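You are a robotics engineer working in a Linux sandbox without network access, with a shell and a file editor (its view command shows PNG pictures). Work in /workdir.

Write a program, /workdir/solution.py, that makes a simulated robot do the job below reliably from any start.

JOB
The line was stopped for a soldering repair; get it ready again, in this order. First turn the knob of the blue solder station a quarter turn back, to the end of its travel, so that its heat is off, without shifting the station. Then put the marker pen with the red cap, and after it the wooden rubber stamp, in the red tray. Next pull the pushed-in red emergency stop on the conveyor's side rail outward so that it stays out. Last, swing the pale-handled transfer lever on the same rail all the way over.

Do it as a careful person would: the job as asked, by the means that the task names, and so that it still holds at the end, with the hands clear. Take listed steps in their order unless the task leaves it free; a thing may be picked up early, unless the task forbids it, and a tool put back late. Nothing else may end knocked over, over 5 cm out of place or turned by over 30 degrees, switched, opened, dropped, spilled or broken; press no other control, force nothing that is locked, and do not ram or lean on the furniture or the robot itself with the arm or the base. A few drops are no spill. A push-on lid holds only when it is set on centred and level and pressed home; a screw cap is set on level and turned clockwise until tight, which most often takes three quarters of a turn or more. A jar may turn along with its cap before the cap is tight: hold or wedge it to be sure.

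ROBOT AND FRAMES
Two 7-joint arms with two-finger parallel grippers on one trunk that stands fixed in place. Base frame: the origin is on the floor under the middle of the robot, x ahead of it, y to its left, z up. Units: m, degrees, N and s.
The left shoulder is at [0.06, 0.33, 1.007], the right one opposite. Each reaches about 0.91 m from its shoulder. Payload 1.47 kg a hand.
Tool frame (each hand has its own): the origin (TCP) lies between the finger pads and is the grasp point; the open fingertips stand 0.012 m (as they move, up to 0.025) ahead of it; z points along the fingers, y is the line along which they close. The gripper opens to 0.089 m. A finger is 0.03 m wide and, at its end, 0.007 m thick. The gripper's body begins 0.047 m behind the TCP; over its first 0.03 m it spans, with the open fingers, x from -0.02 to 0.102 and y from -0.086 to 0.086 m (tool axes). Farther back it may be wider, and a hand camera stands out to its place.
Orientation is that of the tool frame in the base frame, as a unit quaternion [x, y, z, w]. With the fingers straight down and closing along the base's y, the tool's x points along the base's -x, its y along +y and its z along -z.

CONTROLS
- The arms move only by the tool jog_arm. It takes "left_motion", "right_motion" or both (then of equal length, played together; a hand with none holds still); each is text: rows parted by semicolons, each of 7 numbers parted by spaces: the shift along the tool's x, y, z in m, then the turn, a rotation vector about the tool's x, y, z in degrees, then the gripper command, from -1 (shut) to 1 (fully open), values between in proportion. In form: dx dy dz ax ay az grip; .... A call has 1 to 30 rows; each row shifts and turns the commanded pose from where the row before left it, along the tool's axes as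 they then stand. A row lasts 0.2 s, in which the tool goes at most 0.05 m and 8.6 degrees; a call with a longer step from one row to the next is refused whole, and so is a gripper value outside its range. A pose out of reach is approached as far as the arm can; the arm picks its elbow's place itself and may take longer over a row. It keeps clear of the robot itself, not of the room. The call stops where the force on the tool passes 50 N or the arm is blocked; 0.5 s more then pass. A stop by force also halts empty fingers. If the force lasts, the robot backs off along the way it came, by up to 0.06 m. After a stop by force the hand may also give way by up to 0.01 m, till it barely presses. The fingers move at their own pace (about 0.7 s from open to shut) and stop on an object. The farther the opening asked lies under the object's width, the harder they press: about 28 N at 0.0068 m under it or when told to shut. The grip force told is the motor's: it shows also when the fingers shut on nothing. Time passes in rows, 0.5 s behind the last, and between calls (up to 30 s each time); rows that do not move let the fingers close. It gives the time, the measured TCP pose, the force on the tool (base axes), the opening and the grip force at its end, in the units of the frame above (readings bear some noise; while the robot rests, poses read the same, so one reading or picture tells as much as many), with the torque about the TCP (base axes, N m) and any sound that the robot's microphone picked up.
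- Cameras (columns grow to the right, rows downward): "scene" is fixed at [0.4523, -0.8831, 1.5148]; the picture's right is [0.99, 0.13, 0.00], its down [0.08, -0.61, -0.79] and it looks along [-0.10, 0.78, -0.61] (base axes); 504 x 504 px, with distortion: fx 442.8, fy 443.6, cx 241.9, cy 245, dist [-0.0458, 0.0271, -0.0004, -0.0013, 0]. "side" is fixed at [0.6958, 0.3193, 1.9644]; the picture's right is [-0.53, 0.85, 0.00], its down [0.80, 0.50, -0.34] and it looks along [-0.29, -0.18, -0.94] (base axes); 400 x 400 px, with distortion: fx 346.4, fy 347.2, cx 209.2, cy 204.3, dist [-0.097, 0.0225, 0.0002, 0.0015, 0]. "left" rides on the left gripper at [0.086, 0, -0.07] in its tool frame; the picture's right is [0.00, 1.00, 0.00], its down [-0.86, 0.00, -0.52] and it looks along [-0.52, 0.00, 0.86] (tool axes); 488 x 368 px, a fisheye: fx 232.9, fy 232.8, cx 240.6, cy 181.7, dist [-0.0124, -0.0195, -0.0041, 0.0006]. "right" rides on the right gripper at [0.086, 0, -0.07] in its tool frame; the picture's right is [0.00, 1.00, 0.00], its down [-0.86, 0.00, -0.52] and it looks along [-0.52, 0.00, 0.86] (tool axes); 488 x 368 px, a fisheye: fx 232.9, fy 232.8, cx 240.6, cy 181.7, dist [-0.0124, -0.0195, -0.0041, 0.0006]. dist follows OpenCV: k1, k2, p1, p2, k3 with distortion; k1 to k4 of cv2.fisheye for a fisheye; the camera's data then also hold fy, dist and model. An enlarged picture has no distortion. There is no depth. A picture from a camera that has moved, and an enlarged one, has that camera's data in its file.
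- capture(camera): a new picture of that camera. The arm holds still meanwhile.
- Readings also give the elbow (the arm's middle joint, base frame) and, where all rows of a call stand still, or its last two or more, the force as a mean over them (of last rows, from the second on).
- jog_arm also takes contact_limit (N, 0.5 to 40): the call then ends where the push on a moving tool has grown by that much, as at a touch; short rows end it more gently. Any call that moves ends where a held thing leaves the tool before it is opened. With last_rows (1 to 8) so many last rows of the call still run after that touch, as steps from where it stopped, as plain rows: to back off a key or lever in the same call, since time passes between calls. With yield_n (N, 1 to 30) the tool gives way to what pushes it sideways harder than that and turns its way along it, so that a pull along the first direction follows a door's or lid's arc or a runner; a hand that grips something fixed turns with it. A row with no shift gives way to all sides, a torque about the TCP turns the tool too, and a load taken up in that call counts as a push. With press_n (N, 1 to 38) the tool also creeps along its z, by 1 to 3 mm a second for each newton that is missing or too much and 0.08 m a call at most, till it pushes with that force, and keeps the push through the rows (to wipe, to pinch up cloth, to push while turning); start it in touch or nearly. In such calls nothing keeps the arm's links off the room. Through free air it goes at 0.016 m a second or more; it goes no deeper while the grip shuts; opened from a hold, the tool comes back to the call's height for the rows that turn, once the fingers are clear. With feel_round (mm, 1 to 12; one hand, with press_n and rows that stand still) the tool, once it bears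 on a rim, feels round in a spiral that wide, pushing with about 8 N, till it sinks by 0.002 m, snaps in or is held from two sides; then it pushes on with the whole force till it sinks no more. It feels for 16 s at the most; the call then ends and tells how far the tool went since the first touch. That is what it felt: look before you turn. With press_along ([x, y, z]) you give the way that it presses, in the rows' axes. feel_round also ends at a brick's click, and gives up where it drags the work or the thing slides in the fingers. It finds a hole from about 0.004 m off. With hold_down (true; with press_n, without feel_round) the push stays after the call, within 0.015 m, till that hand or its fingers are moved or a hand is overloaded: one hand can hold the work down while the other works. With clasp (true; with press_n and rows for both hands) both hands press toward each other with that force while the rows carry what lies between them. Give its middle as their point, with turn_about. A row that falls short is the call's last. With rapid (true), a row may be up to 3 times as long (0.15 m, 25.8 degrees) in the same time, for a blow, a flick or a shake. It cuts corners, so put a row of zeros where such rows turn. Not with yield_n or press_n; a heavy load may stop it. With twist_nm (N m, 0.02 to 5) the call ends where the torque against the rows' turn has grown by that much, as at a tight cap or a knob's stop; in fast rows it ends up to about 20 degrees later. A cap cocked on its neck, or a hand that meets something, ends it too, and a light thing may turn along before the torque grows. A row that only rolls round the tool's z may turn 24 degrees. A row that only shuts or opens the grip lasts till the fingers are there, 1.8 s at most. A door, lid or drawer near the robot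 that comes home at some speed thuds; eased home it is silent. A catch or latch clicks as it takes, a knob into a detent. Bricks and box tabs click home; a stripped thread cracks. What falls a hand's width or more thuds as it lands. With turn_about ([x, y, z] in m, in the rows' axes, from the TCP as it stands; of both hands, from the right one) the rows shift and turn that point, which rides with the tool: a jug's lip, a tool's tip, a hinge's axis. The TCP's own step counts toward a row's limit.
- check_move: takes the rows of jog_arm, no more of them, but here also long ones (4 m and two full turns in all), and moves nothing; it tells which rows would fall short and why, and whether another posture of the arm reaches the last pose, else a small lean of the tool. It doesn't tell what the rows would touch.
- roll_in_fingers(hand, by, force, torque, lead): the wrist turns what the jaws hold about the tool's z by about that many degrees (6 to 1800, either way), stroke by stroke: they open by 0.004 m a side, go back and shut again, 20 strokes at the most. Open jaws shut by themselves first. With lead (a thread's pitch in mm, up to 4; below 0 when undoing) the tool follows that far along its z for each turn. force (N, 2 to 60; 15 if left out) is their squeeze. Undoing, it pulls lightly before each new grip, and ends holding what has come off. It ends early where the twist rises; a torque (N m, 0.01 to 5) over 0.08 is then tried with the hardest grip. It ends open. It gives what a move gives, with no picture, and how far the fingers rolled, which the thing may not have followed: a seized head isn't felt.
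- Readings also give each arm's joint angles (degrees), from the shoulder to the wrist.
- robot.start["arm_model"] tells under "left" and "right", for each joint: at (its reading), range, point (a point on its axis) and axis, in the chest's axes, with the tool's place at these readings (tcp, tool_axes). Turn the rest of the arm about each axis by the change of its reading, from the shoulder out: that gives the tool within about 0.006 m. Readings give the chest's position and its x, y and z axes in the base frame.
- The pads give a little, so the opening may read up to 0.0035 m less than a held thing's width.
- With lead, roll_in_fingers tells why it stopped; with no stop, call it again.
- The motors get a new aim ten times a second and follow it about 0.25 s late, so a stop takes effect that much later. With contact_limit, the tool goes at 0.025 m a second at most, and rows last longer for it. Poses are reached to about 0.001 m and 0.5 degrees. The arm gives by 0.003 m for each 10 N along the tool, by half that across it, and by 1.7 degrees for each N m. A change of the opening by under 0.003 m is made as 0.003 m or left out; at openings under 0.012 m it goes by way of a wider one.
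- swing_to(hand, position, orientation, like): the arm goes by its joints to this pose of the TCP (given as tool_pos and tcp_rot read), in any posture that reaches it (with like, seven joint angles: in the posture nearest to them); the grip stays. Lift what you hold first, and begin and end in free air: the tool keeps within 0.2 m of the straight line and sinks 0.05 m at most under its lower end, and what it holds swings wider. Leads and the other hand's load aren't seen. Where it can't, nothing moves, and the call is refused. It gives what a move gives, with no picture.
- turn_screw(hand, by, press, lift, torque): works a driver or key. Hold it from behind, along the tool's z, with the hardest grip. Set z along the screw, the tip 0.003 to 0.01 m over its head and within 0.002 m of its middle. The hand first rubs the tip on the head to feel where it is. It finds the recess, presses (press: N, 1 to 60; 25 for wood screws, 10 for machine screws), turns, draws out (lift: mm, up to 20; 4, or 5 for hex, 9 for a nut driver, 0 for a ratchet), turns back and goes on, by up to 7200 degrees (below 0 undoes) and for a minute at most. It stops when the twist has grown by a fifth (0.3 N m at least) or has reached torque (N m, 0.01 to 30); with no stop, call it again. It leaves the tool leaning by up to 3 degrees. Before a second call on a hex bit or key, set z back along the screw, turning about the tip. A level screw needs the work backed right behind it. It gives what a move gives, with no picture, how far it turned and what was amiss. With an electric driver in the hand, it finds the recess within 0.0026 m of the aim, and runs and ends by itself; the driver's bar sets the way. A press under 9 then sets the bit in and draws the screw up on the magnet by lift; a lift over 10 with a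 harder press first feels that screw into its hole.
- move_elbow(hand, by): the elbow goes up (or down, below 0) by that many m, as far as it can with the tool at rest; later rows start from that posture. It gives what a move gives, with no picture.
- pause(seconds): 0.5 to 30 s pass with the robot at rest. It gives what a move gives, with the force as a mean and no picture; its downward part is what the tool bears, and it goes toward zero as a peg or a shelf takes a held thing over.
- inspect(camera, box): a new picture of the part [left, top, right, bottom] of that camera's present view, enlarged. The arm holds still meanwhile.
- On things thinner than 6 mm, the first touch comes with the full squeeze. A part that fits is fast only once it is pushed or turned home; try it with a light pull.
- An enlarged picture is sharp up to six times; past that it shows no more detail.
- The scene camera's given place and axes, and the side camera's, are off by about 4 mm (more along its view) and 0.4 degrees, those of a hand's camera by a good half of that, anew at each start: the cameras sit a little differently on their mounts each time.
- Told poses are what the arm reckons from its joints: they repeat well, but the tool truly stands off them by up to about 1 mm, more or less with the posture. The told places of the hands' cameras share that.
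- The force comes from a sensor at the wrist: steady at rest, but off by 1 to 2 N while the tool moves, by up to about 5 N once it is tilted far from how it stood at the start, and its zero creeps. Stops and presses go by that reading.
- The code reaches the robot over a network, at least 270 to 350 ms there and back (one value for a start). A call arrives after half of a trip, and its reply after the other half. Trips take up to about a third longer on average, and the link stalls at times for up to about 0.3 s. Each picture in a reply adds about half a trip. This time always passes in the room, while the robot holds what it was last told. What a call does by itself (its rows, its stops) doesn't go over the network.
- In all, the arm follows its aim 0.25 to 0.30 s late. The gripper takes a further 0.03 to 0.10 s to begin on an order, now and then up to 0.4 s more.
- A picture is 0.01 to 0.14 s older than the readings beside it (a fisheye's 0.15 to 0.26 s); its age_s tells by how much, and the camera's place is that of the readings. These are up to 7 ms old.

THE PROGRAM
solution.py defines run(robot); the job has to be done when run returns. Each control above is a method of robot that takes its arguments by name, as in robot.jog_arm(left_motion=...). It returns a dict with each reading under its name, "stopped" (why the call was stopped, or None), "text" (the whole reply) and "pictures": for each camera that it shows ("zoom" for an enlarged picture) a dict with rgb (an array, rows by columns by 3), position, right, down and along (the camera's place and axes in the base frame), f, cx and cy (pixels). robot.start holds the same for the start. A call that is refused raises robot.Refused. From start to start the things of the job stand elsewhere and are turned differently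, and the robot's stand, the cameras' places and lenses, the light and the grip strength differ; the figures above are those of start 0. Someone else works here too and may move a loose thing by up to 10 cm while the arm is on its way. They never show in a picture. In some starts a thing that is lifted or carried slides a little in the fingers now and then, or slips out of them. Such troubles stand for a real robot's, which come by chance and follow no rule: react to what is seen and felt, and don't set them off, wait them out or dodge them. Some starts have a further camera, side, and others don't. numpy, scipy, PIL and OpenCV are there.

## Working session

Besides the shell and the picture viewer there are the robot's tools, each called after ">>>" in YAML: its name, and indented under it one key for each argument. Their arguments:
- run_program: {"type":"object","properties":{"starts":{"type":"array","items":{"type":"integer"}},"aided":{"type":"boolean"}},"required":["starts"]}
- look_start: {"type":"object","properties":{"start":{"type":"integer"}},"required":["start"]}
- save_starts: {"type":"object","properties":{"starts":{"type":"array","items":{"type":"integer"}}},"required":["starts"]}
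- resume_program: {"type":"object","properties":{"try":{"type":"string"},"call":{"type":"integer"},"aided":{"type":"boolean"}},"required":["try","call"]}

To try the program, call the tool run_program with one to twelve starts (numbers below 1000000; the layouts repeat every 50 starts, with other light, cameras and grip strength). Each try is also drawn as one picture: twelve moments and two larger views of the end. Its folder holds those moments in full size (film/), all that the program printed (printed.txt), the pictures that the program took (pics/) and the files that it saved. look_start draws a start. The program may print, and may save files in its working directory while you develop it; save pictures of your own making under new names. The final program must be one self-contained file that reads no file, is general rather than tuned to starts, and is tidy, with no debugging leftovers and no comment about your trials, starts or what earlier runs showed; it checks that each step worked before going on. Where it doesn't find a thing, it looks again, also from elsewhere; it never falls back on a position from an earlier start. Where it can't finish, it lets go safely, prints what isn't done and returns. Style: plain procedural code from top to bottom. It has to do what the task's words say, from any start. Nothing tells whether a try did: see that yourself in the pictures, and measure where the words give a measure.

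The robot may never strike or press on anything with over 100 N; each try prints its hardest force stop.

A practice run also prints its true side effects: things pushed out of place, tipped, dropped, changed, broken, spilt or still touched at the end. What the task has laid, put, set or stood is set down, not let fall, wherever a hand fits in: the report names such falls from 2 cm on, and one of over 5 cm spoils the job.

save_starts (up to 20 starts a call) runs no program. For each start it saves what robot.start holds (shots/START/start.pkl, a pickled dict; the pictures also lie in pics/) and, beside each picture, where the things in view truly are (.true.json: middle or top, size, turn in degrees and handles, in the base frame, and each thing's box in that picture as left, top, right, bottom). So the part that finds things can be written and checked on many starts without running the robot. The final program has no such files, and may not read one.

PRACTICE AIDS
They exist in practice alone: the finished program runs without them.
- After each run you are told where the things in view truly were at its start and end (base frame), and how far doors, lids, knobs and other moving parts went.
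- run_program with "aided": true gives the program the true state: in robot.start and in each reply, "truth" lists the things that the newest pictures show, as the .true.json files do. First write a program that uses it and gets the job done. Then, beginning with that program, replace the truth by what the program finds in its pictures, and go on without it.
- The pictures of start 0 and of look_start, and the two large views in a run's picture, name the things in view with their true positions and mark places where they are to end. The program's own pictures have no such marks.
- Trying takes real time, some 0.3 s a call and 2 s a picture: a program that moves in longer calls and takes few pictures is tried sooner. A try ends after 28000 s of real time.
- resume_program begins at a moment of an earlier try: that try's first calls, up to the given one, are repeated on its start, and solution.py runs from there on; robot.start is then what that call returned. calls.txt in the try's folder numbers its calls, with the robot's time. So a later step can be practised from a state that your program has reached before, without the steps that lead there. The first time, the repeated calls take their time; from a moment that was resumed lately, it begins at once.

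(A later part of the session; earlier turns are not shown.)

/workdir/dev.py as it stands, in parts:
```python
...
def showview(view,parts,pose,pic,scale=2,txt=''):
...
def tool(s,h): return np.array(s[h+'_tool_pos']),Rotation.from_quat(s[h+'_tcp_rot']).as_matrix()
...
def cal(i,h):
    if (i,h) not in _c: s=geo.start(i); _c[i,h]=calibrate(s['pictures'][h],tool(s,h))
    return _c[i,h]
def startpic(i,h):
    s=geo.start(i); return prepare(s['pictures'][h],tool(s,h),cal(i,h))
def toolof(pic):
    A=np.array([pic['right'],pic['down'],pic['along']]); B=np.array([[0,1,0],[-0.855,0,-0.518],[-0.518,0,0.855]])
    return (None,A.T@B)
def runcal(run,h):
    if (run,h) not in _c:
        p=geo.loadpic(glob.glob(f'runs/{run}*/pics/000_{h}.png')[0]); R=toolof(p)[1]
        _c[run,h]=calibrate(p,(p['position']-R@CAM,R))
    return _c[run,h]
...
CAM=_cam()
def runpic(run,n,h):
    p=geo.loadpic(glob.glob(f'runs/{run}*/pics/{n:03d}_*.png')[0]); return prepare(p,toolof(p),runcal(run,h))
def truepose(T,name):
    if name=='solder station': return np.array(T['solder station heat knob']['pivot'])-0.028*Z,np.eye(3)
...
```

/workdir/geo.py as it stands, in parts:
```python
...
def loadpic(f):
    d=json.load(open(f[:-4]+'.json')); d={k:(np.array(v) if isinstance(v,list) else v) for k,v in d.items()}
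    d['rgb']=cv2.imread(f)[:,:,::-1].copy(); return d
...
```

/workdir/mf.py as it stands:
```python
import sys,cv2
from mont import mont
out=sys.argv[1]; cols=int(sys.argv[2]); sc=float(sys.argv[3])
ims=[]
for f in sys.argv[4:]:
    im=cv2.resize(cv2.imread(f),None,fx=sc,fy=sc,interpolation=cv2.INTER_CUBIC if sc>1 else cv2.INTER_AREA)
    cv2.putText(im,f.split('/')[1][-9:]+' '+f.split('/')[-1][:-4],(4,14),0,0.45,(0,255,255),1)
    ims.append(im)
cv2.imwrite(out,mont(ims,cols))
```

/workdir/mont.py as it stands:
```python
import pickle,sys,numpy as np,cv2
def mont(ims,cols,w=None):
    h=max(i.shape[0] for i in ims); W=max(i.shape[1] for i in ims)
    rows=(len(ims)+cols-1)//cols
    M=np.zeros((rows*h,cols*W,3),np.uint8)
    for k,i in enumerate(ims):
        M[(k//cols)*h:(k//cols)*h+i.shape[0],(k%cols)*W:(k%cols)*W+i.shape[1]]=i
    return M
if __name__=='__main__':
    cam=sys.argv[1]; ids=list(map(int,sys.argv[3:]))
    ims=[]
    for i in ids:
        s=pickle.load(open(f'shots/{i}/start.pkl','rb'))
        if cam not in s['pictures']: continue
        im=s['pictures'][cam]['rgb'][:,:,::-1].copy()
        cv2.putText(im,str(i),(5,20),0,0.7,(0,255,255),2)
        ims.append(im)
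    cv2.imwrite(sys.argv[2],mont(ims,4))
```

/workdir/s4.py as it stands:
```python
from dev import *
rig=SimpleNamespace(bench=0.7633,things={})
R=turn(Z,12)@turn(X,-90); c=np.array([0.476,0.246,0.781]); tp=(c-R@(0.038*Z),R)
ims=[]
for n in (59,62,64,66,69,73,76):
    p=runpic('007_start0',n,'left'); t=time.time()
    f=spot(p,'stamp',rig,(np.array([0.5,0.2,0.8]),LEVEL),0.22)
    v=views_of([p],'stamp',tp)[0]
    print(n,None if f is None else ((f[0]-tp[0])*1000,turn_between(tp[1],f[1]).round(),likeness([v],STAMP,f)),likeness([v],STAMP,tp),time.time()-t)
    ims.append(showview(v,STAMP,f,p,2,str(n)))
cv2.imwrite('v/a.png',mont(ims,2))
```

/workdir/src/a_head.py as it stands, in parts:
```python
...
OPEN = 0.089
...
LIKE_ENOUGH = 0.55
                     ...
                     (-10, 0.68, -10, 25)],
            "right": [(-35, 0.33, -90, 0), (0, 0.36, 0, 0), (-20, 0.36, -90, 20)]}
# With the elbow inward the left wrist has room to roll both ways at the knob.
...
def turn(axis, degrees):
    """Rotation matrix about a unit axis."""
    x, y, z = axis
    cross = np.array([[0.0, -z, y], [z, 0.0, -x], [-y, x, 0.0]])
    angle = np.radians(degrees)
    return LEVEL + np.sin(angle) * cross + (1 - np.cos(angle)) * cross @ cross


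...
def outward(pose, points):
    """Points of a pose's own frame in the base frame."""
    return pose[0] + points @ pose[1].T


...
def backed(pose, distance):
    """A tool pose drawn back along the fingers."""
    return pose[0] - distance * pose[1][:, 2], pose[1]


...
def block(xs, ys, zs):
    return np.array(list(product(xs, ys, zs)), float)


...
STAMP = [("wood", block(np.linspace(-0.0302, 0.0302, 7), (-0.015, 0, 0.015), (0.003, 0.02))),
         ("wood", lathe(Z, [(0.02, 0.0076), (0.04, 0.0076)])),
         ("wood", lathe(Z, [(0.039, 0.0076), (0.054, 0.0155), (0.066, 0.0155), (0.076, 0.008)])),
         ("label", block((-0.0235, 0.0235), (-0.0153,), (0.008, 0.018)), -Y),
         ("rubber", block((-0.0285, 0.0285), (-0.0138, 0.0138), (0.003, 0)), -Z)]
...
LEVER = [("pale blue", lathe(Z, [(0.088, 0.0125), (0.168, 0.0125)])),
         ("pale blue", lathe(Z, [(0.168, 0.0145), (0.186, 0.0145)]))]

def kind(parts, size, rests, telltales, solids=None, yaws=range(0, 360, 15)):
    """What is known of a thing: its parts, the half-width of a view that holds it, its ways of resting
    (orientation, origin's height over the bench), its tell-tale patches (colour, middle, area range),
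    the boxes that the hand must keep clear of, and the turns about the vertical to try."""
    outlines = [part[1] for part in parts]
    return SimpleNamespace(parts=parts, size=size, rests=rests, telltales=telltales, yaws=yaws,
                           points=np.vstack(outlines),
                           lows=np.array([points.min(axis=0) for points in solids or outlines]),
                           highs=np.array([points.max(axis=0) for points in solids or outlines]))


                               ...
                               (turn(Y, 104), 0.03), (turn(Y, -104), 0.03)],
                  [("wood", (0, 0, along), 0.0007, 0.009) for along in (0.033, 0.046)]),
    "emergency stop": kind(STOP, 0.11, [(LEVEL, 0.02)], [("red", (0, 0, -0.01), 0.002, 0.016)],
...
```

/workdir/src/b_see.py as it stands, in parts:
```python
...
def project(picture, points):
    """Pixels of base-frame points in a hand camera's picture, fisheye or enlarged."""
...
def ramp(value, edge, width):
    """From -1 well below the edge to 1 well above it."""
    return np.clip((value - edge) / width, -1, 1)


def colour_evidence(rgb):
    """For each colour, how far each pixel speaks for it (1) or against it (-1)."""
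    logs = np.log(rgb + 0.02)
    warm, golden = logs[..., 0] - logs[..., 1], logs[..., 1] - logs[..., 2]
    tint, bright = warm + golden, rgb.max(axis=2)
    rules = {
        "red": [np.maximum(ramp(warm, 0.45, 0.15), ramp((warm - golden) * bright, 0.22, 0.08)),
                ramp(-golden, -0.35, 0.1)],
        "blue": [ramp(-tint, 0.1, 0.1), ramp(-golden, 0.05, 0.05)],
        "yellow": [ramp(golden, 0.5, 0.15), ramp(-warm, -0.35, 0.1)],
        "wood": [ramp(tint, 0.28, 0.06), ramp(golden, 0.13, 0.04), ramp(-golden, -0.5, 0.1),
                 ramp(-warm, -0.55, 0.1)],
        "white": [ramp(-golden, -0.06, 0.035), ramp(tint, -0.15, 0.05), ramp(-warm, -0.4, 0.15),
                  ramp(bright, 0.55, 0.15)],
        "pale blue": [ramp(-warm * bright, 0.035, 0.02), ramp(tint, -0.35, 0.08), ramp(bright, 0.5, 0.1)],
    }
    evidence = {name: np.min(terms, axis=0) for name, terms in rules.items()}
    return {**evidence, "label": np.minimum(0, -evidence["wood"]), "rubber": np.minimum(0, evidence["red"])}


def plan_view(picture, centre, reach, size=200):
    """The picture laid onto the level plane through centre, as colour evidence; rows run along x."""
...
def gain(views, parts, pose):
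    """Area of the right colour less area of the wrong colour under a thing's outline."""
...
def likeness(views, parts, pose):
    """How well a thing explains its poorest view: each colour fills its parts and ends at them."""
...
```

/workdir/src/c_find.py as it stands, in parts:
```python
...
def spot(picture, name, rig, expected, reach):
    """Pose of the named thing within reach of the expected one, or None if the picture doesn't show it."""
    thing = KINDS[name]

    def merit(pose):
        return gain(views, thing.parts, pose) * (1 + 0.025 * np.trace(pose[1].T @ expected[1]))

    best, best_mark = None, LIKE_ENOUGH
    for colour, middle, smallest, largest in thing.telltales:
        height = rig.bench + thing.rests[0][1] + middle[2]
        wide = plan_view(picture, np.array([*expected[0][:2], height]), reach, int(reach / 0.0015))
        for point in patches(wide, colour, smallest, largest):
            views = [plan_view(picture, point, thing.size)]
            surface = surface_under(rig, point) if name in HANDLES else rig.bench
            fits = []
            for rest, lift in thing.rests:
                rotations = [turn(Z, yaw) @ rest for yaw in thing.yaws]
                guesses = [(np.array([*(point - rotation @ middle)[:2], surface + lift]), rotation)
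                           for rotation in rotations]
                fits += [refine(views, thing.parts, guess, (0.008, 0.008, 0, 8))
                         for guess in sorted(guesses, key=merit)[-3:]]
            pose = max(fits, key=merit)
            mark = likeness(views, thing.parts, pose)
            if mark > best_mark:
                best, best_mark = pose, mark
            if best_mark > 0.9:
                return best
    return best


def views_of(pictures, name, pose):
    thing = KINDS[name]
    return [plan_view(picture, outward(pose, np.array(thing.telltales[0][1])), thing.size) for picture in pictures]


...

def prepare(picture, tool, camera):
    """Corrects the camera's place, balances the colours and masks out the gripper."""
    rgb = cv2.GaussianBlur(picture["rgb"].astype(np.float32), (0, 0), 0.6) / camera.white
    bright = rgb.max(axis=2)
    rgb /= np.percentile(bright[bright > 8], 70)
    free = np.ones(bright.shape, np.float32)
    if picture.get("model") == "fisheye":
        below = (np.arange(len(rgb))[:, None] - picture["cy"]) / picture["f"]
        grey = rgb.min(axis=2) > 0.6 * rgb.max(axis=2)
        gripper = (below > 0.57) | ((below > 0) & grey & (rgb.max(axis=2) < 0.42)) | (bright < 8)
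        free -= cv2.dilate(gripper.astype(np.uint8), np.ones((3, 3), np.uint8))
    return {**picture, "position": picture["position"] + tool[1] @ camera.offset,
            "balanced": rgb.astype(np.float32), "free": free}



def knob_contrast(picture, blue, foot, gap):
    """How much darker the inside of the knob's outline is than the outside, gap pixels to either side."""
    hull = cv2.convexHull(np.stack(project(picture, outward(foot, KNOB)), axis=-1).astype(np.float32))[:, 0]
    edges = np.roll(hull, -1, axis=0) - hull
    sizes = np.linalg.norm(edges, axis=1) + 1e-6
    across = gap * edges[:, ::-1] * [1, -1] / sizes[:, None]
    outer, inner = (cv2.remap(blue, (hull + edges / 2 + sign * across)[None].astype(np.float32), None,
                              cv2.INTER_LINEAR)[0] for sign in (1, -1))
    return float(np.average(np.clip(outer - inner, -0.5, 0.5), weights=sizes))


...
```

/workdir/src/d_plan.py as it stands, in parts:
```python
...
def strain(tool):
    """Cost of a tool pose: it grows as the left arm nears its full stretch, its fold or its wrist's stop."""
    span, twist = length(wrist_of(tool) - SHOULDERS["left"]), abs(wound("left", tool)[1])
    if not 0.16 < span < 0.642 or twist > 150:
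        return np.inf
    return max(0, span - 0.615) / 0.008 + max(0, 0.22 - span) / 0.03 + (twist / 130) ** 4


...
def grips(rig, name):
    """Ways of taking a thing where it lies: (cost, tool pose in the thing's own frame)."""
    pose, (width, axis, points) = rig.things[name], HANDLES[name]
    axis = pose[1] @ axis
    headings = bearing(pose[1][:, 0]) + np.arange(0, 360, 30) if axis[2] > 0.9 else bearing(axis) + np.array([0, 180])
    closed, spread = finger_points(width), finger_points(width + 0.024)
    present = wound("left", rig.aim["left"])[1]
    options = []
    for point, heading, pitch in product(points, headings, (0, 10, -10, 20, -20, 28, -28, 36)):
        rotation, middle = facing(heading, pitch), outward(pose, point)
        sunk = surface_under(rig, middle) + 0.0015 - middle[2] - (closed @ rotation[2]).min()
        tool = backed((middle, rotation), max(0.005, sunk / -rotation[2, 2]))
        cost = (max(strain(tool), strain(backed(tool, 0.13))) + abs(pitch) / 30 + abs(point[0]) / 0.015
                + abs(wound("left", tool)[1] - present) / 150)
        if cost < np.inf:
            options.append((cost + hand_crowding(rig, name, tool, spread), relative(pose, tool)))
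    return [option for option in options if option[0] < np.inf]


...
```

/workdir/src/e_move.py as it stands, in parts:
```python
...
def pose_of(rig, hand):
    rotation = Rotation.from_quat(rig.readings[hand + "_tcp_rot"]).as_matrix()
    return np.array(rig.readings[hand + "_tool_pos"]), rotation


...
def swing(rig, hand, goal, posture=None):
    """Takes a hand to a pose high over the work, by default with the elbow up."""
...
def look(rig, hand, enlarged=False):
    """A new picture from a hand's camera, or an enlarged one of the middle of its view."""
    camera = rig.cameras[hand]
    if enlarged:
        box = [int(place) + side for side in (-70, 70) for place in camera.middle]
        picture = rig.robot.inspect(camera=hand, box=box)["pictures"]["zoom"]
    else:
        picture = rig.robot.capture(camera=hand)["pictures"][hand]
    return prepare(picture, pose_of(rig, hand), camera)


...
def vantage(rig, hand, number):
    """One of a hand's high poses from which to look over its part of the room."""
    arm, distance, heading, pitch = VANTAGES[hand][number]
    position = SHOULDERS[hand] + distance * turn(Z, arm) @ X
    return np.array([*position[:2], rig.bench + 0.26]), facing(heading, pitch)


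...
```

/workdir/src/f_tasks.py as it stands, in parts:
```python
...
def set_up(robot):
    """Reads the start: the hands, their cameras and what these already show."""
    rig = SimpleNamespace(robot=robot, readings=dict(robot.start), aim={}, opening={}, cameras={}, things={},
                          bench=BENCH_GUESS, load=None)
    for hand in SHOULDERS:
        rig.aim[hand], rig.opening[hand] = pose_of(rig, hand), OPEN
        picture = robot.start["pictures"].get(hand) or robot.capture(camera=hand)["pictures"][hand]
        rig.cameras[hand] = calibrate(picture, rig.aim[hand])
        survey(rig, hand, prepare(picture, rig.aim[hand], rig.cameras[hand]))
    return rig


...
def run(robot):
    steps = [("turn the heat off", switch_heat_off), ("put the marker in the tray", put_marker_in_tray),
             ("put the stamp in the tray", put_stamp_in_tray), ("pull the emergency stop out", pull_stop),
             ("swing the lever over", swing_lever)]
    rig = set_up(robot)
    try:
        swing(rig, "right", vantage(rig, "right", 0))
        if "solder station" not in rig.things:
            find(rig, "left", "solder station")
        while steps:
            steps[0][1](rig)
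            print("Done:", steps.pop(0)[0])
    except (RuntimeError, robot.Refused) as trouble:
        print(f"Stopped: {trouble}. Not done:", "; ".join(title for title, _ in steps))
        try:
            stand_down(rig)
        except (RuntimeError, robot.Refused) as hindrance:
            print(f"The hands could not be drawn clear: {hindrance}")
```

```bash
cd /workdir && python - <<'E'
def sub(f,a,b):
    s=open(f).read(); assert s.count(a)==1,(f,a,s.count(a)); open(f,'w').write(s.replace(a,b))
sub('src/c_find.py','''                rotations = [turn(Z, yaw) @ rest for yaw in thing.yaws]
                guesses = [(np.array([*(point - rotation @ middle)[:2], surface + lift]), rotation)
                           for rotation in rotations]
''','''                ray = point - picture["position"]
                anchor = point + ray * (surface + lift + rest[2] @ middle - point[2]) / ray[2]
                rotations = [turn(Z, yaw) @ rest for yaw in thing.yaws]
                guesses = [(anchor - rotation @ middle, rotation) for rotation in rotations]
''')
sub('src/d_plan.py','''        cost = (max(strain(tool), strain(backed(tool, 0.13))) + abs(pitch) / 30 + abs(point[0]) / 0.015
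''','''        cost = (max(strain(tool), strain(backed(tool, 0.13))) + max(pitch / 30, -pitch / 12) + abs(point[0]) / 0.015
''')
E
python s4.py; grep -n "lever" runs/007_start4/printed.txt | grep -E "spot|confirm"; ls runs/007_start4/pics/*right.png
```

```text
59 (array([-0.6085,  2.0442, -2.2   ]), array([ 0.,  0., -1.]), 0.8791631084543126) 0.8160299003322259 0.5064065456390381
62 (array([ 1.5349,  0.3344, -2.2   ]), array([ 0.,  0., -1.]), 0.8753611225753198) 0.7671831545490664 0.4530801773071289
64 (array([ 0.1055,  0.7877, -2.2   ]), array([-36., 176.,   0.]), 0.7001651982378855) 0.7545395590142672 0.7483618259429932
66 (array([ 1.8765,  0.6025, -2.2   ]), array([ 0.,  0., -1.]), 0.8731790916880892) 0.7345855451204574 0.49073100090026855
69 (array([ 1.0198,  0.3733, -2.2   ]), array([ 0.,  0., -1.]), 0.8612191958495461) 0.7470588235294118 0.45035386085510254
73 (array([ -5.4425, 115.0957,  12.3   ]), array([127.,  -6., 127.]), 0.8597904915390814) 0.7435246317927883 0.42430615425109863
76 (array([ 0.2619, -0.9807, -2.2   ]), array([0., 0., 0.]), 0.8383747178329571) 0.8293755496921724 0.401425838470459
7:       spot lever None
104:       spot lever [ 0.2393 -0.1625  0.7008] yaw 2.5 err [ 1.3 -2.5] like 0.90
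122:       spot lever [ 0.2309 -0.1244  0.7008] yaw 4.5 err [-7.1 35.6] like 0.87
125:       confirm lever None like 0.20
130:       spot lever None
134:       spot lever [ 0.2404 -0.1741  0.7008] yaw 2.0 err [  2.4 -14.1] like 0.77
137:       confirm lever [ 0.2382 -0.1638  0.7023] yaw 5.8 err [ 0.2 -3.8] like 0.79
runs/007_start4/pics/000_right.png
runs/007_start4/pics/068_right.png
runs/007_start4/pics/071_right.png
runs/007_start4/pics/079_right.png
runs/007_start4/pics/083_right.png
runs/007_start4/pics/085_right.png
runs/007_start4/pics/089_right.png
runs/007_start4/pics/091_right.png
runs/007_start4/pics/094_right.png
runs/007_start4/pics/103_right.png
```

```bash
cd /workdir && python - <<'E'
def sub(f,a,b):
    s=open(f).read(); assert s.count(a)==1,(f,a,s.count(a)); open(f,'w').write(s.replace(a,b))
sub('src/c_find.py','''    best, best_mark = None, LIKE_ENOUGH
    for colour, middle, smallest, largest in thing.telltales:
        height = rig.bench + thing.rests[0][1] + middle[2]
        wide = plan_view(picture, np.array([*expected[0][:2], height]), reach, int(reach / 0.0015))
''','''    height = rig.bench + thing.rests[0][1] + thing.telltales[0][1][2]
    wide = plan_view(picture, np.array([*expected[0][:2], height]), reach, int(reach / 0.0015))
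    best, best_score = None, 0.0
    for colour, middle, smallest, largest in thing.telltales:
''')
sub('src/c_find.py','''            if mark > best_mark:
                best, best_mark = pose, mark
            if best_mark > 0.9:
                return best
''','''            if mark > LIKE_ENOUGH and mark ** 2 * merit(pose) > best_score:
                best, best_score = pose, mark ** 2 * merit(pose)
''')
E
python s4.py; python mf.py v/a.png 3 1.2 runs/007_start4/pics/{068,083,085,089,094,103}_right.png
```

```text
59 (array([-0.1905,  2.4948, -2.2   ]), array([ 0.,  0., -1.]), 0.8812607944732297) 0.8160299003322259 0.4983193874359131
62 (array([ 1.3945,  1.0001, -2.2   ]), array([ 0.,  0., -1.]), 0.8689061859893487) 0.7671831545490664 0.4728560447692871
64 (array([-0.0942,  0.5328, -2.2   ]), array([ 0.,  0., -0.]), 0.8703380968978738) 0.7545395590142672 0.5513970851898193
66 (array([ 1.5505,  1.2039, -2.2   ]), array([ 0.,  0., -1.]), 0.8558711318355235) 0.7345855451204574 0.491335391998291
69 (array([ 1.7705,  0.4605, -2.2   ]), array([ 0.,  0., -1.]), 0.8692610406646262) 0.7470588235294118 0.5079104900360107
73 (array([ -6.6345, 115.48  ,  12.3   ]), array([-127.,    4., -127.]), 0.8628246753246753) 0.7435246317927883 0.4348945617675781
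76 (array([ 0.1614, -0.8449, -2.2   ]), array([0., 0., 1.]), 0.8404545454545455) 0.8293755496921724 0.4208390712738037
```

View /workdir/v/a.png

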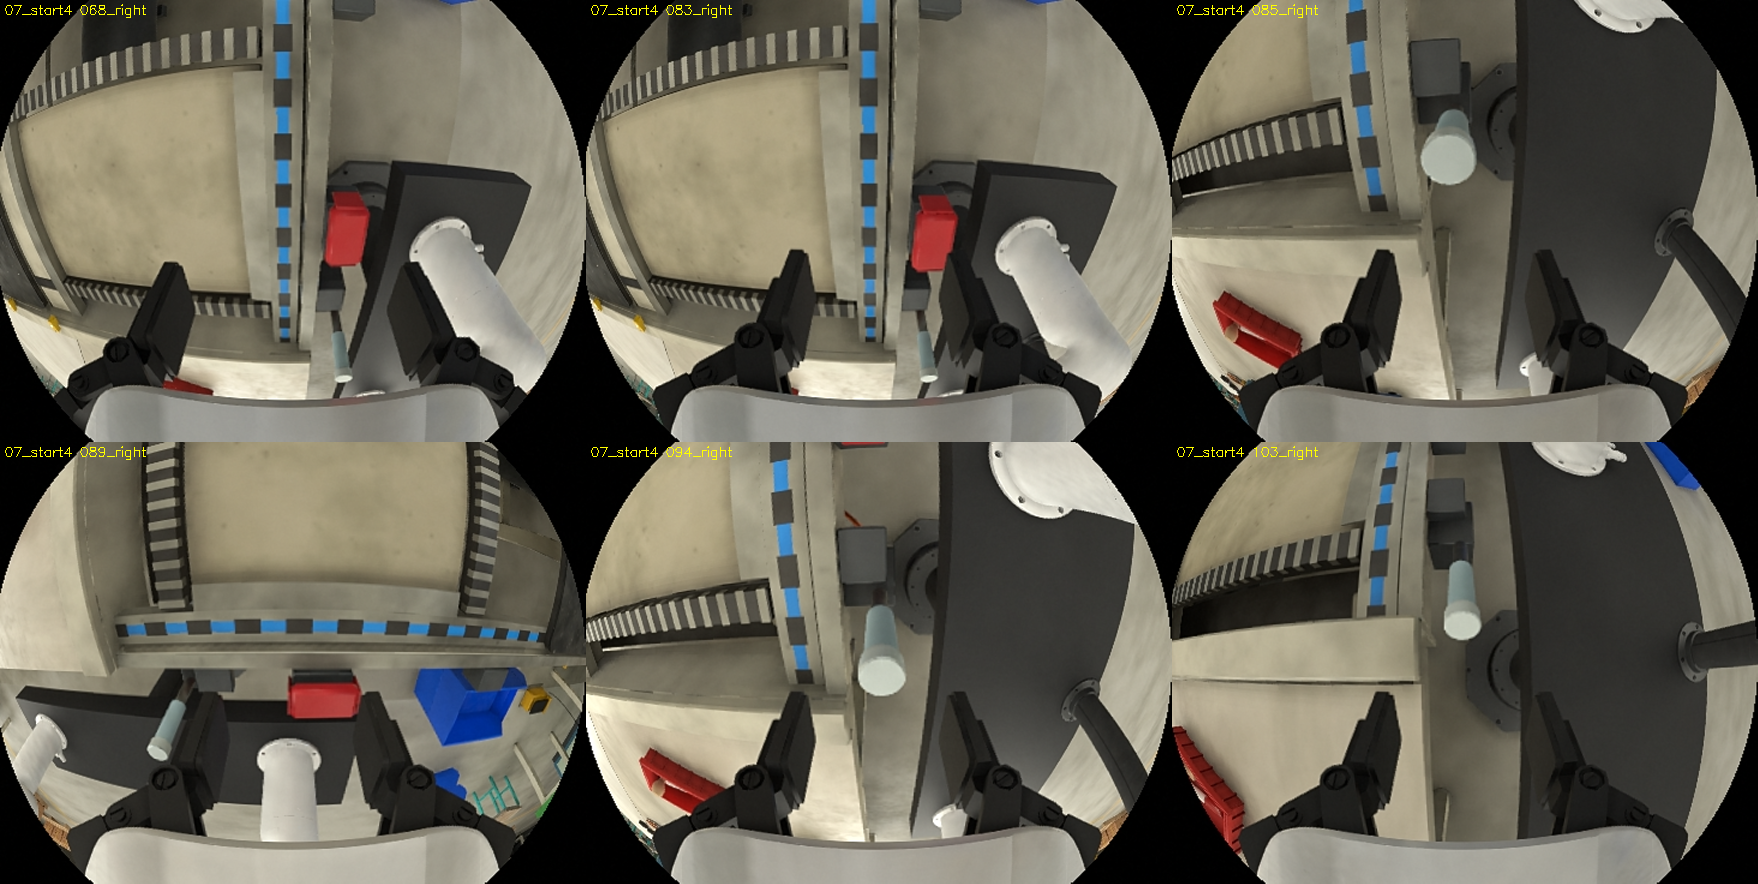

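```bash
cd /workdir && cat > s6.py <<'E'
from dev import *
ims=[]
L={'007_start4':(0.238,-0.16),'007_start6':(0.238,-0.26),'007_start0':(0.338,-0.21)}
for run,xy in L.items():
    fs=sorted(glob.glob(f'runs/{run}/pics/*_right.png'))
    ns=[int(f.split('/')[-1][:3]) for f in fs]
    ns=[68,83,85,89,94,103] if run=='007_start4' else ns[-3:]
    for n in ns:
        p=runpic(run,n,'right'); ang=50 if n==ns[-1] else 0
        pose=(np.array([*xy,0.7]),turn(X,-ang))
        v=views_of([p],'lever',pose)[0]
        ims.append(showview(v,LEVER,pose,p,1.5,f'{run} {n}'))
        b=p['balanced']; out=[]
        for pt in [(0,0,0.186),(0,-0.012,0.16),(0,-0.012,0.11),(0.03,0,0.15),(-0.03,0,0.15)]:
            c,r=project(p,outward(pose,np.array(pt))); q=b[int(r+.5),int(c+.5)]; l=np.log(q+.02)
            out.append('%.2f %5.2f %5.2f'%(q.max(),l[0]-l[1],l[1]-l[2]))
        print(run,n,' | '.join(out))
p=runpic('007_start0',73,'left');rig=SimpleNamespace(bench=0.7633,things={})
f=spot(p,'stamp',rig,(np.array([0.5,0.2,0.8]),LEVEL),0.22)
v=views_of([p],'stamp',f)[0]; ims.append(showview(v,STAMP,f,p,1.5,'73'));print(gain([v],STAMP,f),likeness([v],STAMP,f))
cv2.imwrite('v/a.png',mont(ims,3))
E
python s6.py
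```

```text
007_start4 68 1.46 -0.03 -0.02 | 0.68 -0.15 -0.04 | 0.68 -0.15 -0.06 | 0.95  0.01  0.03 | 0.57 -0.01 -0.03
007_start4 83 1.46 -0.04 -0.01 | 0.69 -0.15 -0.04 | 0.68 -0.14 -0.06 | 0.96  0.00  0.04 | 0.58 -0.01 -0.03
007_start4 85 1.34 -0.05 -0.02 | 0.87 -0.05  0.01 | 0.81 -0.13 -0.05 | 0.99  0.01  0.08 | 0.38 -0.00 -0.01
007_start4 89 1.23 -0.05 -0.02 | 0.54 -0.09 -0.03 | 0.56 -0.10 -0.05 | 0.35 -0.06 -0.03 | 0.36 -0.02  0.00
007_start4 94 1.30 -0.05 -0.02 | 0.74 -0.09 -0.04 | 0.75 -0.14 -0.06 | 0.93  0.01  0.07 | 0.76  0.03  0.07
007_start4 103 1.37 -0.05 -0.01 | 0.94 -0.09 -0.03 | 0.97 -0.14 -0.05 | 0.62  0.03  0.10 | 0.61  0.03  0.07
007_start6 84 1.42 -0.03 -0.00 | 0.67 -0.15 -0.05 | 0.74 -0.12 -0.06 | 1.03  0.02  0.04 | 0.30  0.05  0.04
007_start6 87 1.29 -0.05 -0.01 | 0.74 -0.12 -0.04 | 0.76 -0.12 -0.06 | 0.84  0.03  0.09 | 0.51 -0.00 -0.01
007_start6 95 1.62 -0.03 -0.01 | 0.79 -0.14 -0.04 | 0.86 -0.15 -0.05 | 0.72  0.03  0.11 | 0.65  0.04  0.07
007_start0 120 1.80 -0.02 -0.02 | 0.67 -0.14 -0.02 | 0.69 -0.13 -0.05 | 0.93  0.02  0.08 | 1.45 -0.01  0.01
007_start0 122 1.43 -0.06 -0.00 | 0.72 -0.11 -0.00 | 0.73 -0.12 -0.02 | 0.96  0.02  0.10 | 0.84  0.01  0.06
007_start0 130 1.88 -0.04 -0.02 | 0.77 -0.13 -0.02 | 0.78 -0.14 -0.03 | 0.74  0.04  0.09 | 0.70  0.02  0.07
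0.0008517584152221679 0.85785536159601
```

View /workdir/v/a.png

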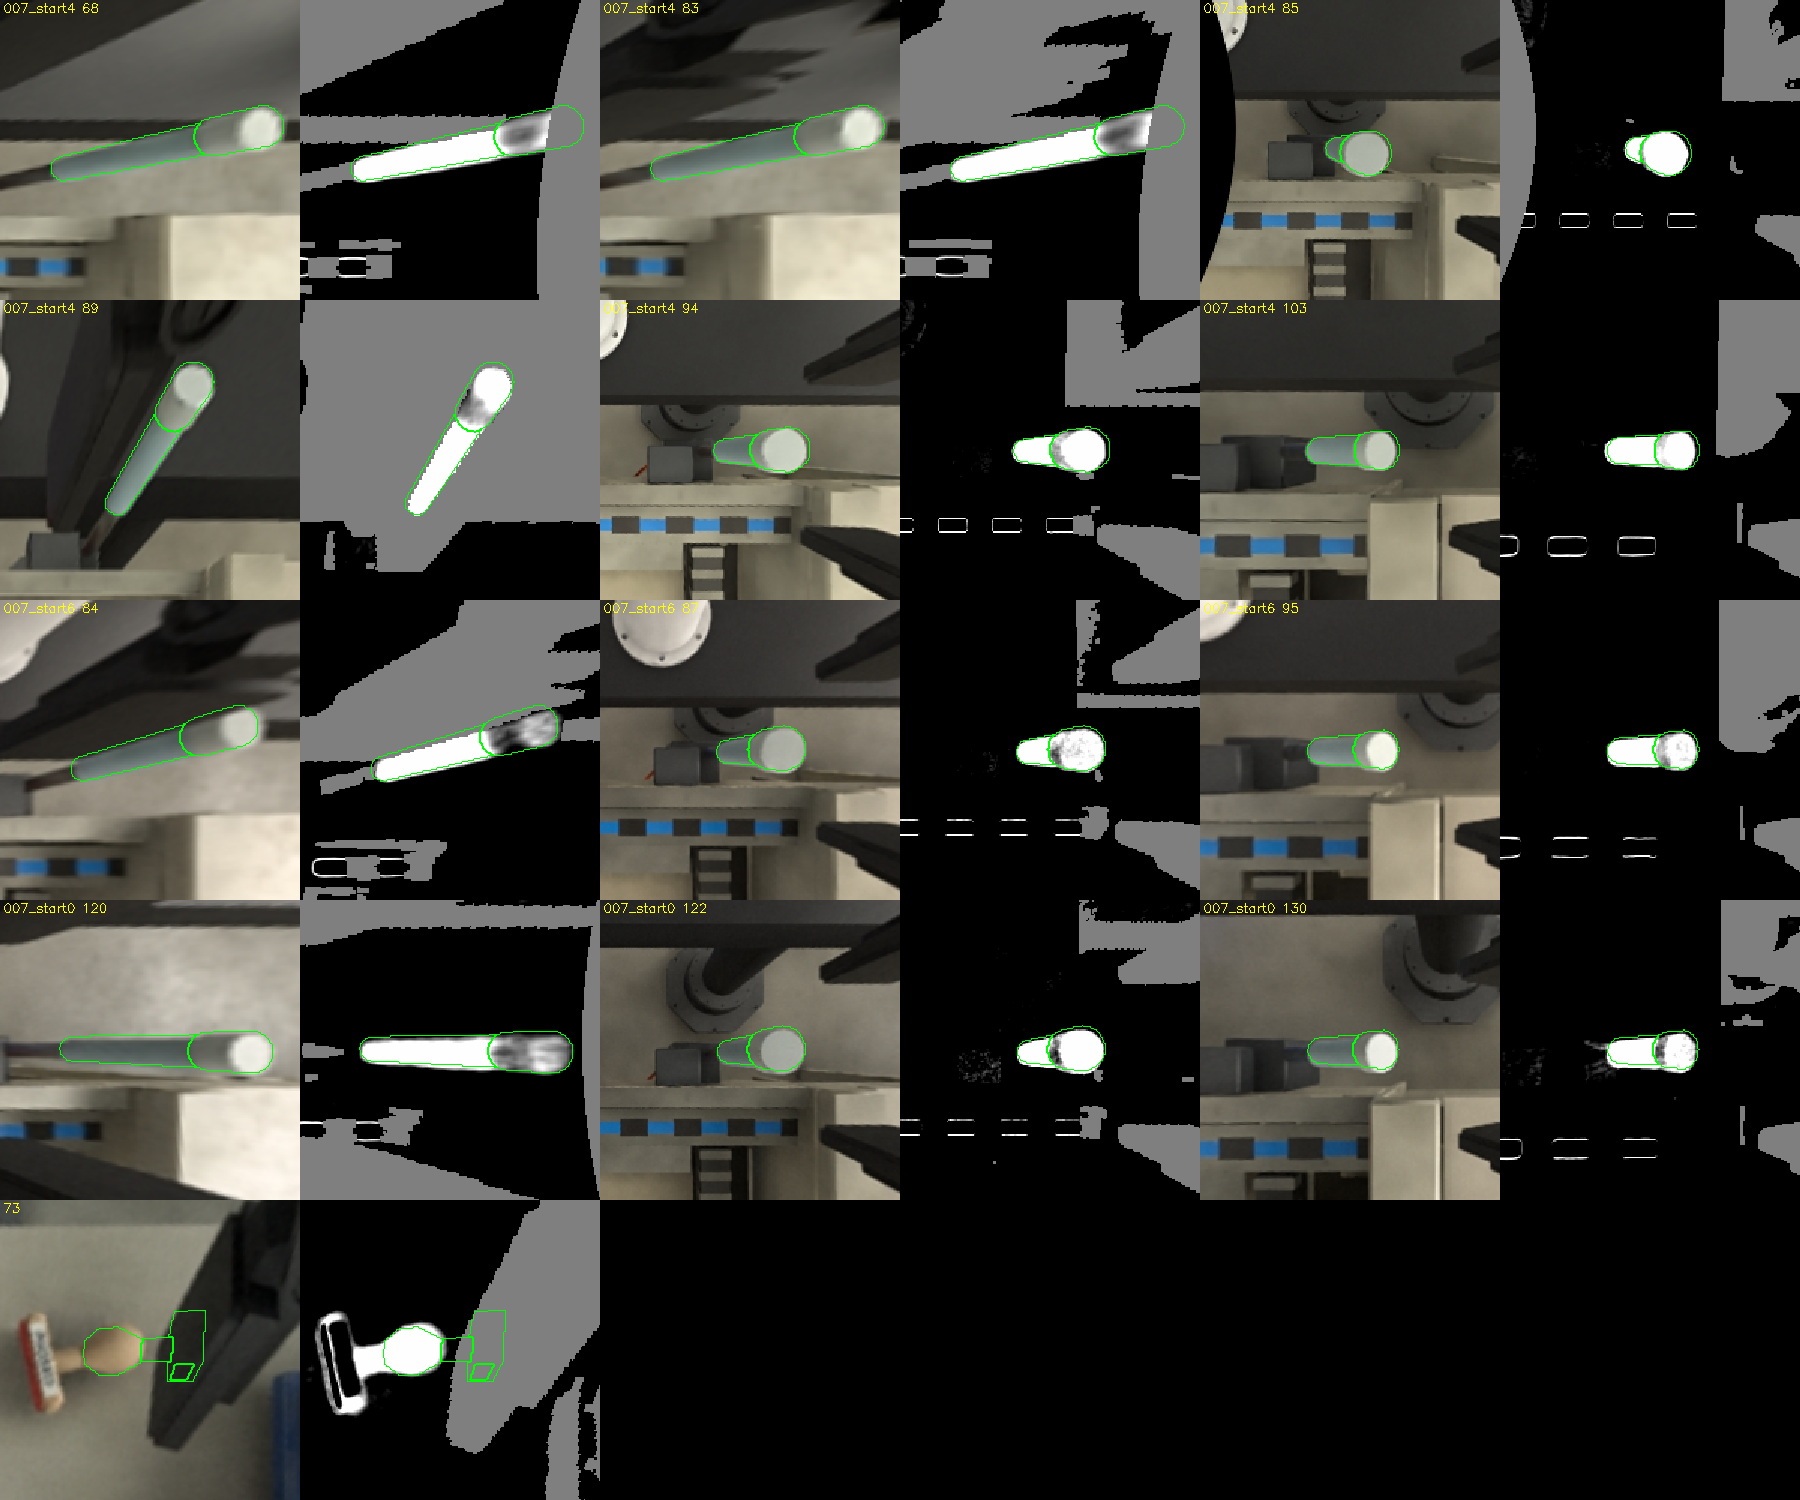

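```bash
cd /workdir && cat > s7.py <<'E'
from dev import *
def outline(opening):
    half = opening / 2
    tip = np.sqrt(0.055 ** 2 - (half - 0.009) ** 2) - 0.03
    return np.array([(half, tip), (half + 0.007, tip), (half + 0.013, tip - 0.02), (half + 0.014, tip - 0.04),
                        (half + 0.018, tip - 0.048), (0.054 + 0.72 * half, -0.045), (0.056, -0.085)])
ims=[]
for run,n,h,w in (('007_start4',68,'right',0.0888),('007_start4',83,'right',0.0584),('007_start0',31,'left',0.0411),('007_start0',40,'left',0.0166),('007_start0',46,'left',0.0296),('007_start0',94,'left',0.0314)):
    p=runpic(run,n,h); R=toolof(p)[1]; T=(p['position']-R@CAM-R@runcal(run,h).offset,R)
    im=cv2.resize(p['rgb'][:,:,::-1],None,fx=2,fy=2,interpolation=cv2.INTER_CUBIC)
    im=(255*(im/255.)**0.6).astype(np.uint8)
    half=w/2; tip=outline(w)[0,1]
    pad=block((-0.015,0.015),(half,half+0.008),(tip,tip-0.045))
    link=np.array([(x,y,z) for x in (-0.015,0.015) for y,z in [(half+0.002,tip-0.028),(half+0.016,tip-0.028),(half+0.02,tip-0.04),(0.054+0.72*half,-0.04),(0.056,-0.07),(0.008,-0.055)]])
    for side in (-1,1):
        for pts in (pad,link):
            px=(np.stack(project(p,outward(T,pts*[1,side,1])),-1)+0.5)*2
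            cv2.polylines(im,[cv2.convexHull(np.round(px).astype(np.int32))],True,(0,255,0),1)
    cv2.line(im,(0,int(2*(p['cy']+0.57*p['f']))),(976,int(2*(p['cy']+0.57*p['f']))),(255,0,0),1)
    ims.append(im[330:,60:916])
cv2.imwrite('v/a.png',mont(ims,2))
E
python s7.py
```

```text
(no output)
```

View /workdir/v/a.png

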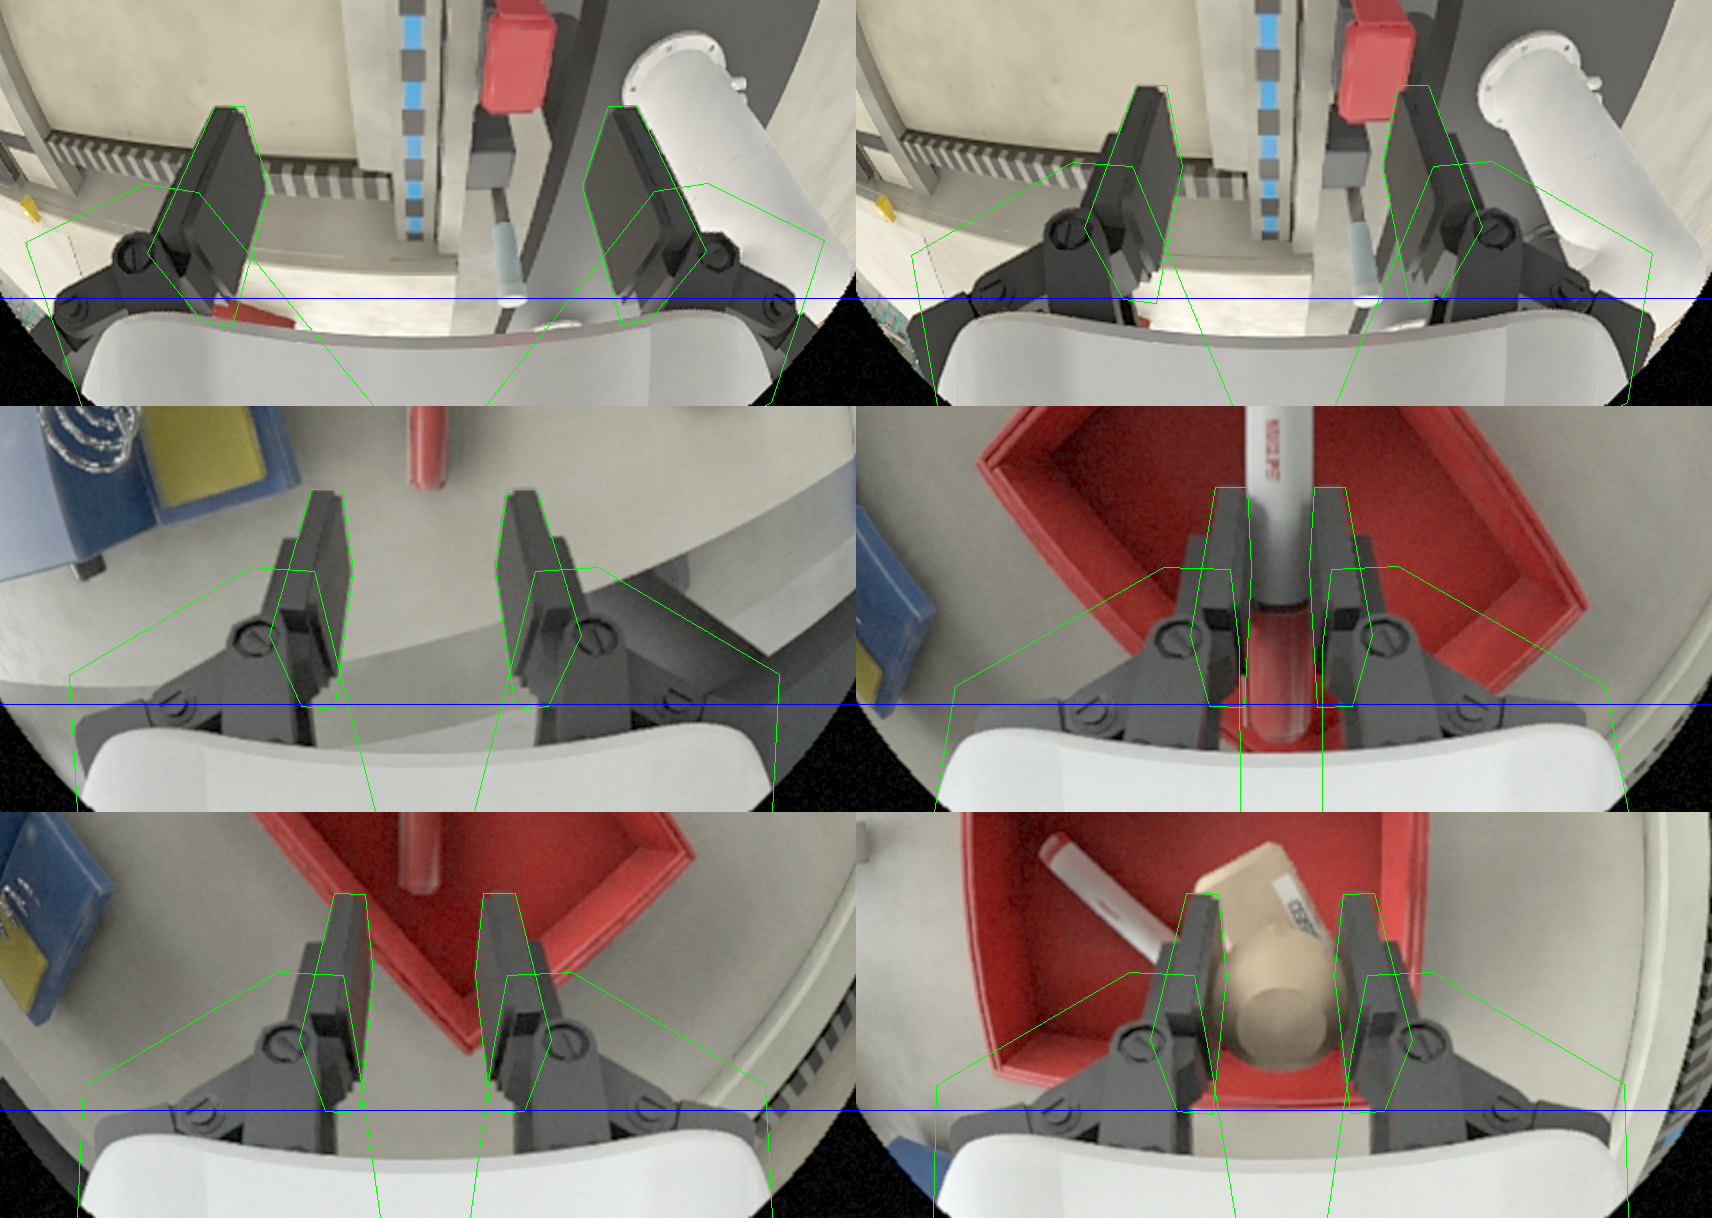

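```bash
cd /workdir && python - <<'E'
def sub(f,a,b):
    s=open(f).read(); assert s.count(a)==1,(f,a,s.count(a)); open(f,'w').write(s.replace(a,b))
s=open('src/c_find.py').read()
a=s.index('def prepare(picture'); b=s.index('def knob_contrast')
s=s[:a]+'''def prepare(picture, tool, camera, opening):
    """Corrects the camera's place, balances the colours and masks out the gripper."""
    rgb = cv2.GaussianBlur(picture["rgb"].astype(np.float32), (0, 0), 0.6) / camera.white
    bright = rgb.max(axis=2)
    picture = {**picture, "position": picture["position"] + tool[1] @ camera.offset,
               "balanced": (rgb / np.percentile(bright[bright > 8], 70)).astype(np.float32)}
    hidden = np.zeros(bright.shape, np.uint8)
    if picture.get("model") == "fisheye":
        hidden[bright < 8] = hidden[int(picture["cy"] + 0.58 * picture["f"]):] = 1
        for piece, side in product(finger_pieces(opening), (-1, 1)):
            corners = np.array([(x, side * y, z) for x in (-0.015, 0.015) for y, z in piece])
            pixels = np.round(np.stack(project(picture, outward(tool, corners)), axis=-1)).astype(np.int32)
            cv2.fillConvexPoly(hidden, cv2.convexHull(pixels), 1)
    return {**picture, "free": 1 - cv2.dilate(hidden, np.ones((5, 5), np.uint8)).astype(np.float32)}


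'''+s[b:]
open('src/c_find.py','w').write(s)
sub('src/a_head.py','''def kind(parts''','''def fingertip(opening):
    """How far ahead of the TCP the fingertips stand."""
    return np.sqrt(0.055 ** 2 - (opening / 2 - 0.009) ** 2) - 0.03


def finger_pieces(opening):
    """Corners (y, z) of a finger's pad and of its linkage, in the tool frame."""
    half, tip = opening / 2, fingertip(opening)
    return ([(half, tip), (half + 0.007, tip), (half + 0.012, tip - 0.02), (half + 0.012, tip - 0.045),
             (half, tip - 0.04)],
            [(half + 0.004, tip - 0.04), (half + 0.018, tip - 0.04), (0.054 + 0.5 * half, -0.058), (half, -0.058)])


def kind(parts''')
sub('src/d_plan.py','''    half = opening / 2
    tip = np.sqrt(0.055 ** 2 - (half - 0.009) ** 2) - 0.03
''','''    half, tip = opening / 2, fingertip(opening)
''')
sub('src/e_move.py','return prepare(picture, pose_of(rig, hand), camera)','return prepare(picture, pose_of(rig, hand), camera, rig.readings[hand + "_gripper_width"])')
sub('src/f_tasks.py','prepare(picture, rig.aim[hand], rig.cameras[hand]))','prepare(picture, rig.aim[hand], rig.cameras[hand], OPEN))')
sub('src/a_head.py','for along in (0.033, 0.046)]),','for along in (0.032, 0.044, 0.056)]),')
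sub('src/b_see.py','''        "pale blue": [ramp(-warm * bright, 0.035, 0.02), ramp(tint, -0.35, 0.08), ramp(bright, 0.5, 0.1)],
''','''        "pale blue": [np.maximum(ramp(-warm * bright, 0.035, 0.02), ramp(-tint, 0.01, 0.02) - 2 * (bright < 1)),
                      ramp(tint, -0.35, 0.08), ramp(bright, 0.48, 0.1)],
''')
sub('src/a_head.py','"right": [(-35, 0.33, -90, 0), (0, 0.36, 0, 0), (-20, 0.36, -90, 20)]}','"right": [(0, 0.27, -90, 0), (-35, 0.33, -90, 0), (0, 0.36, 0, 0), (-20, 0.36, -90, 20)]}')
sub('src/f_tasks.py','''        swing(rig, "right", vantage(rig, "right", 0))
        if "solder''','''        swing(rig, "right", vantage(rig, "right", 1))
        if "solder''')
sub('dev.py','''return prepare(s['pictures'][h],tool(s,h),cal(i,h))''','''return prepare(s['pictures'][h],tool(s,h),cal(i,h),OPEN)''')
sub('dev.py','''def runpic(run,n,h):
    p=geo.loadpic(glob.glob(f'runs/{run}*/pics/{n:03d}_*.png')[0]); return prepare(p,toolof(p),runcal(run,h))
''','''import re,os
def runinfo(run):
    """picture number -> (call number, opening at that time, log line)"""
    d=glob.glob(f'runs/{run}*')[0]
    ns=sorted({int(os.path.basename(f)[:3]) for f in glob.glob(d+'/pics/*.png')})[1:]
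    w={'l':OPEN,'r':OPEN}; out={0:(0,dict(w))}
    for l in open(d+'/printed.txt'):
        m=re.match(r'\\s*(\\d+) t\\s*[\\d.]+ ([lr]) .* w(0\\.\\d+) ',l)
        if m: w[m[2]]=float(m[3])
        m=re.match(r'\\s*(\\d+) (capture|inspect) ',l)
        if m and ns: out[ns.pop(0)]=(int(m[1]),dict(w))
    return out
def runpic(run,n,h):
    p=geo.loadpic(glob.glob(f'runs/{run}*/pics/{n:03d}_{h if n==0 else "*"}.png')[0]); R=toolof(p)[1]
    return prepare(p,(p['position']-R@CAM,R),runcal(run,h),runinfo(run).get(n,(0,{'l':OPEN,'r':OPEN}))[1][h[0]])
def callpic(run,call,h):
    return runpic(run,[n for n,v in runinfo(run).items() if v[0]==call][0],h)
''')
E
python s4.py; python s6.py >/dev/null; cp v/a.png v/b.png; cat > s7.py <<'E'
from dev import *
ims=[]
for run,n,h in (('007_start4',68,'right'),('007_start4',83,'right'),('007_start0',31,'left'),('007_start0',40,'left'),('007_start0',46,'left'),('007_start0',94,'left')):
    p=runpic(run,n,h); im=(255*(p['rgb'][:,:,::-1]/255.)**0.6).astype(np.uint8); im[p['free']<1,1]=160
    ims.append(im)
cv2.imwrite('v/a.png',mont(ims,3))
E
python s7.py
```

```text
59 (array([-0.4884,  2.2754, -2.2   ]), array([ 0.,  0., -1.]), 0.8858742463393626) 0.8332615252046531 0.7309415340423584
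62 (array([ 1.2897,  1.0125, -2.2   ]), array([ 0.,  0., -0.]), 0.87474162877222) 0.7700237906423474 0.7301332950592041
64 (array([ 0.4782,  0.3139, -2.2   ]), array([ 0.,  0., -1.]), 0.8774013272790779) 0.7556634304207119 0.7528207302093506
66 (array([ 1.9955,  0.8838, -2.2   ]), array([ 0.,  0., -0.]), 0.8669783255418615) 0.7380270159639787 0.7417876720428467
69 (array([ 1.5498,  0.7646, -2.2   ]), array([ 0.,  0., -0.]), 0.8650413582934262) 0.7479983143699958 0.7324416637420654
73 (array([ 3.5984,  1.1916, -2.2   ]), array([ 0.,  0., -0.]), 0.8767967145790554) 0.7437974683544304 0.6274261474609375
76 (array([-0.1106, -1.1199, -2.2   ]), array([0., 0., 0.]), 0.8449648711943794) 0.8353631032927379 0.6392099857330322
```

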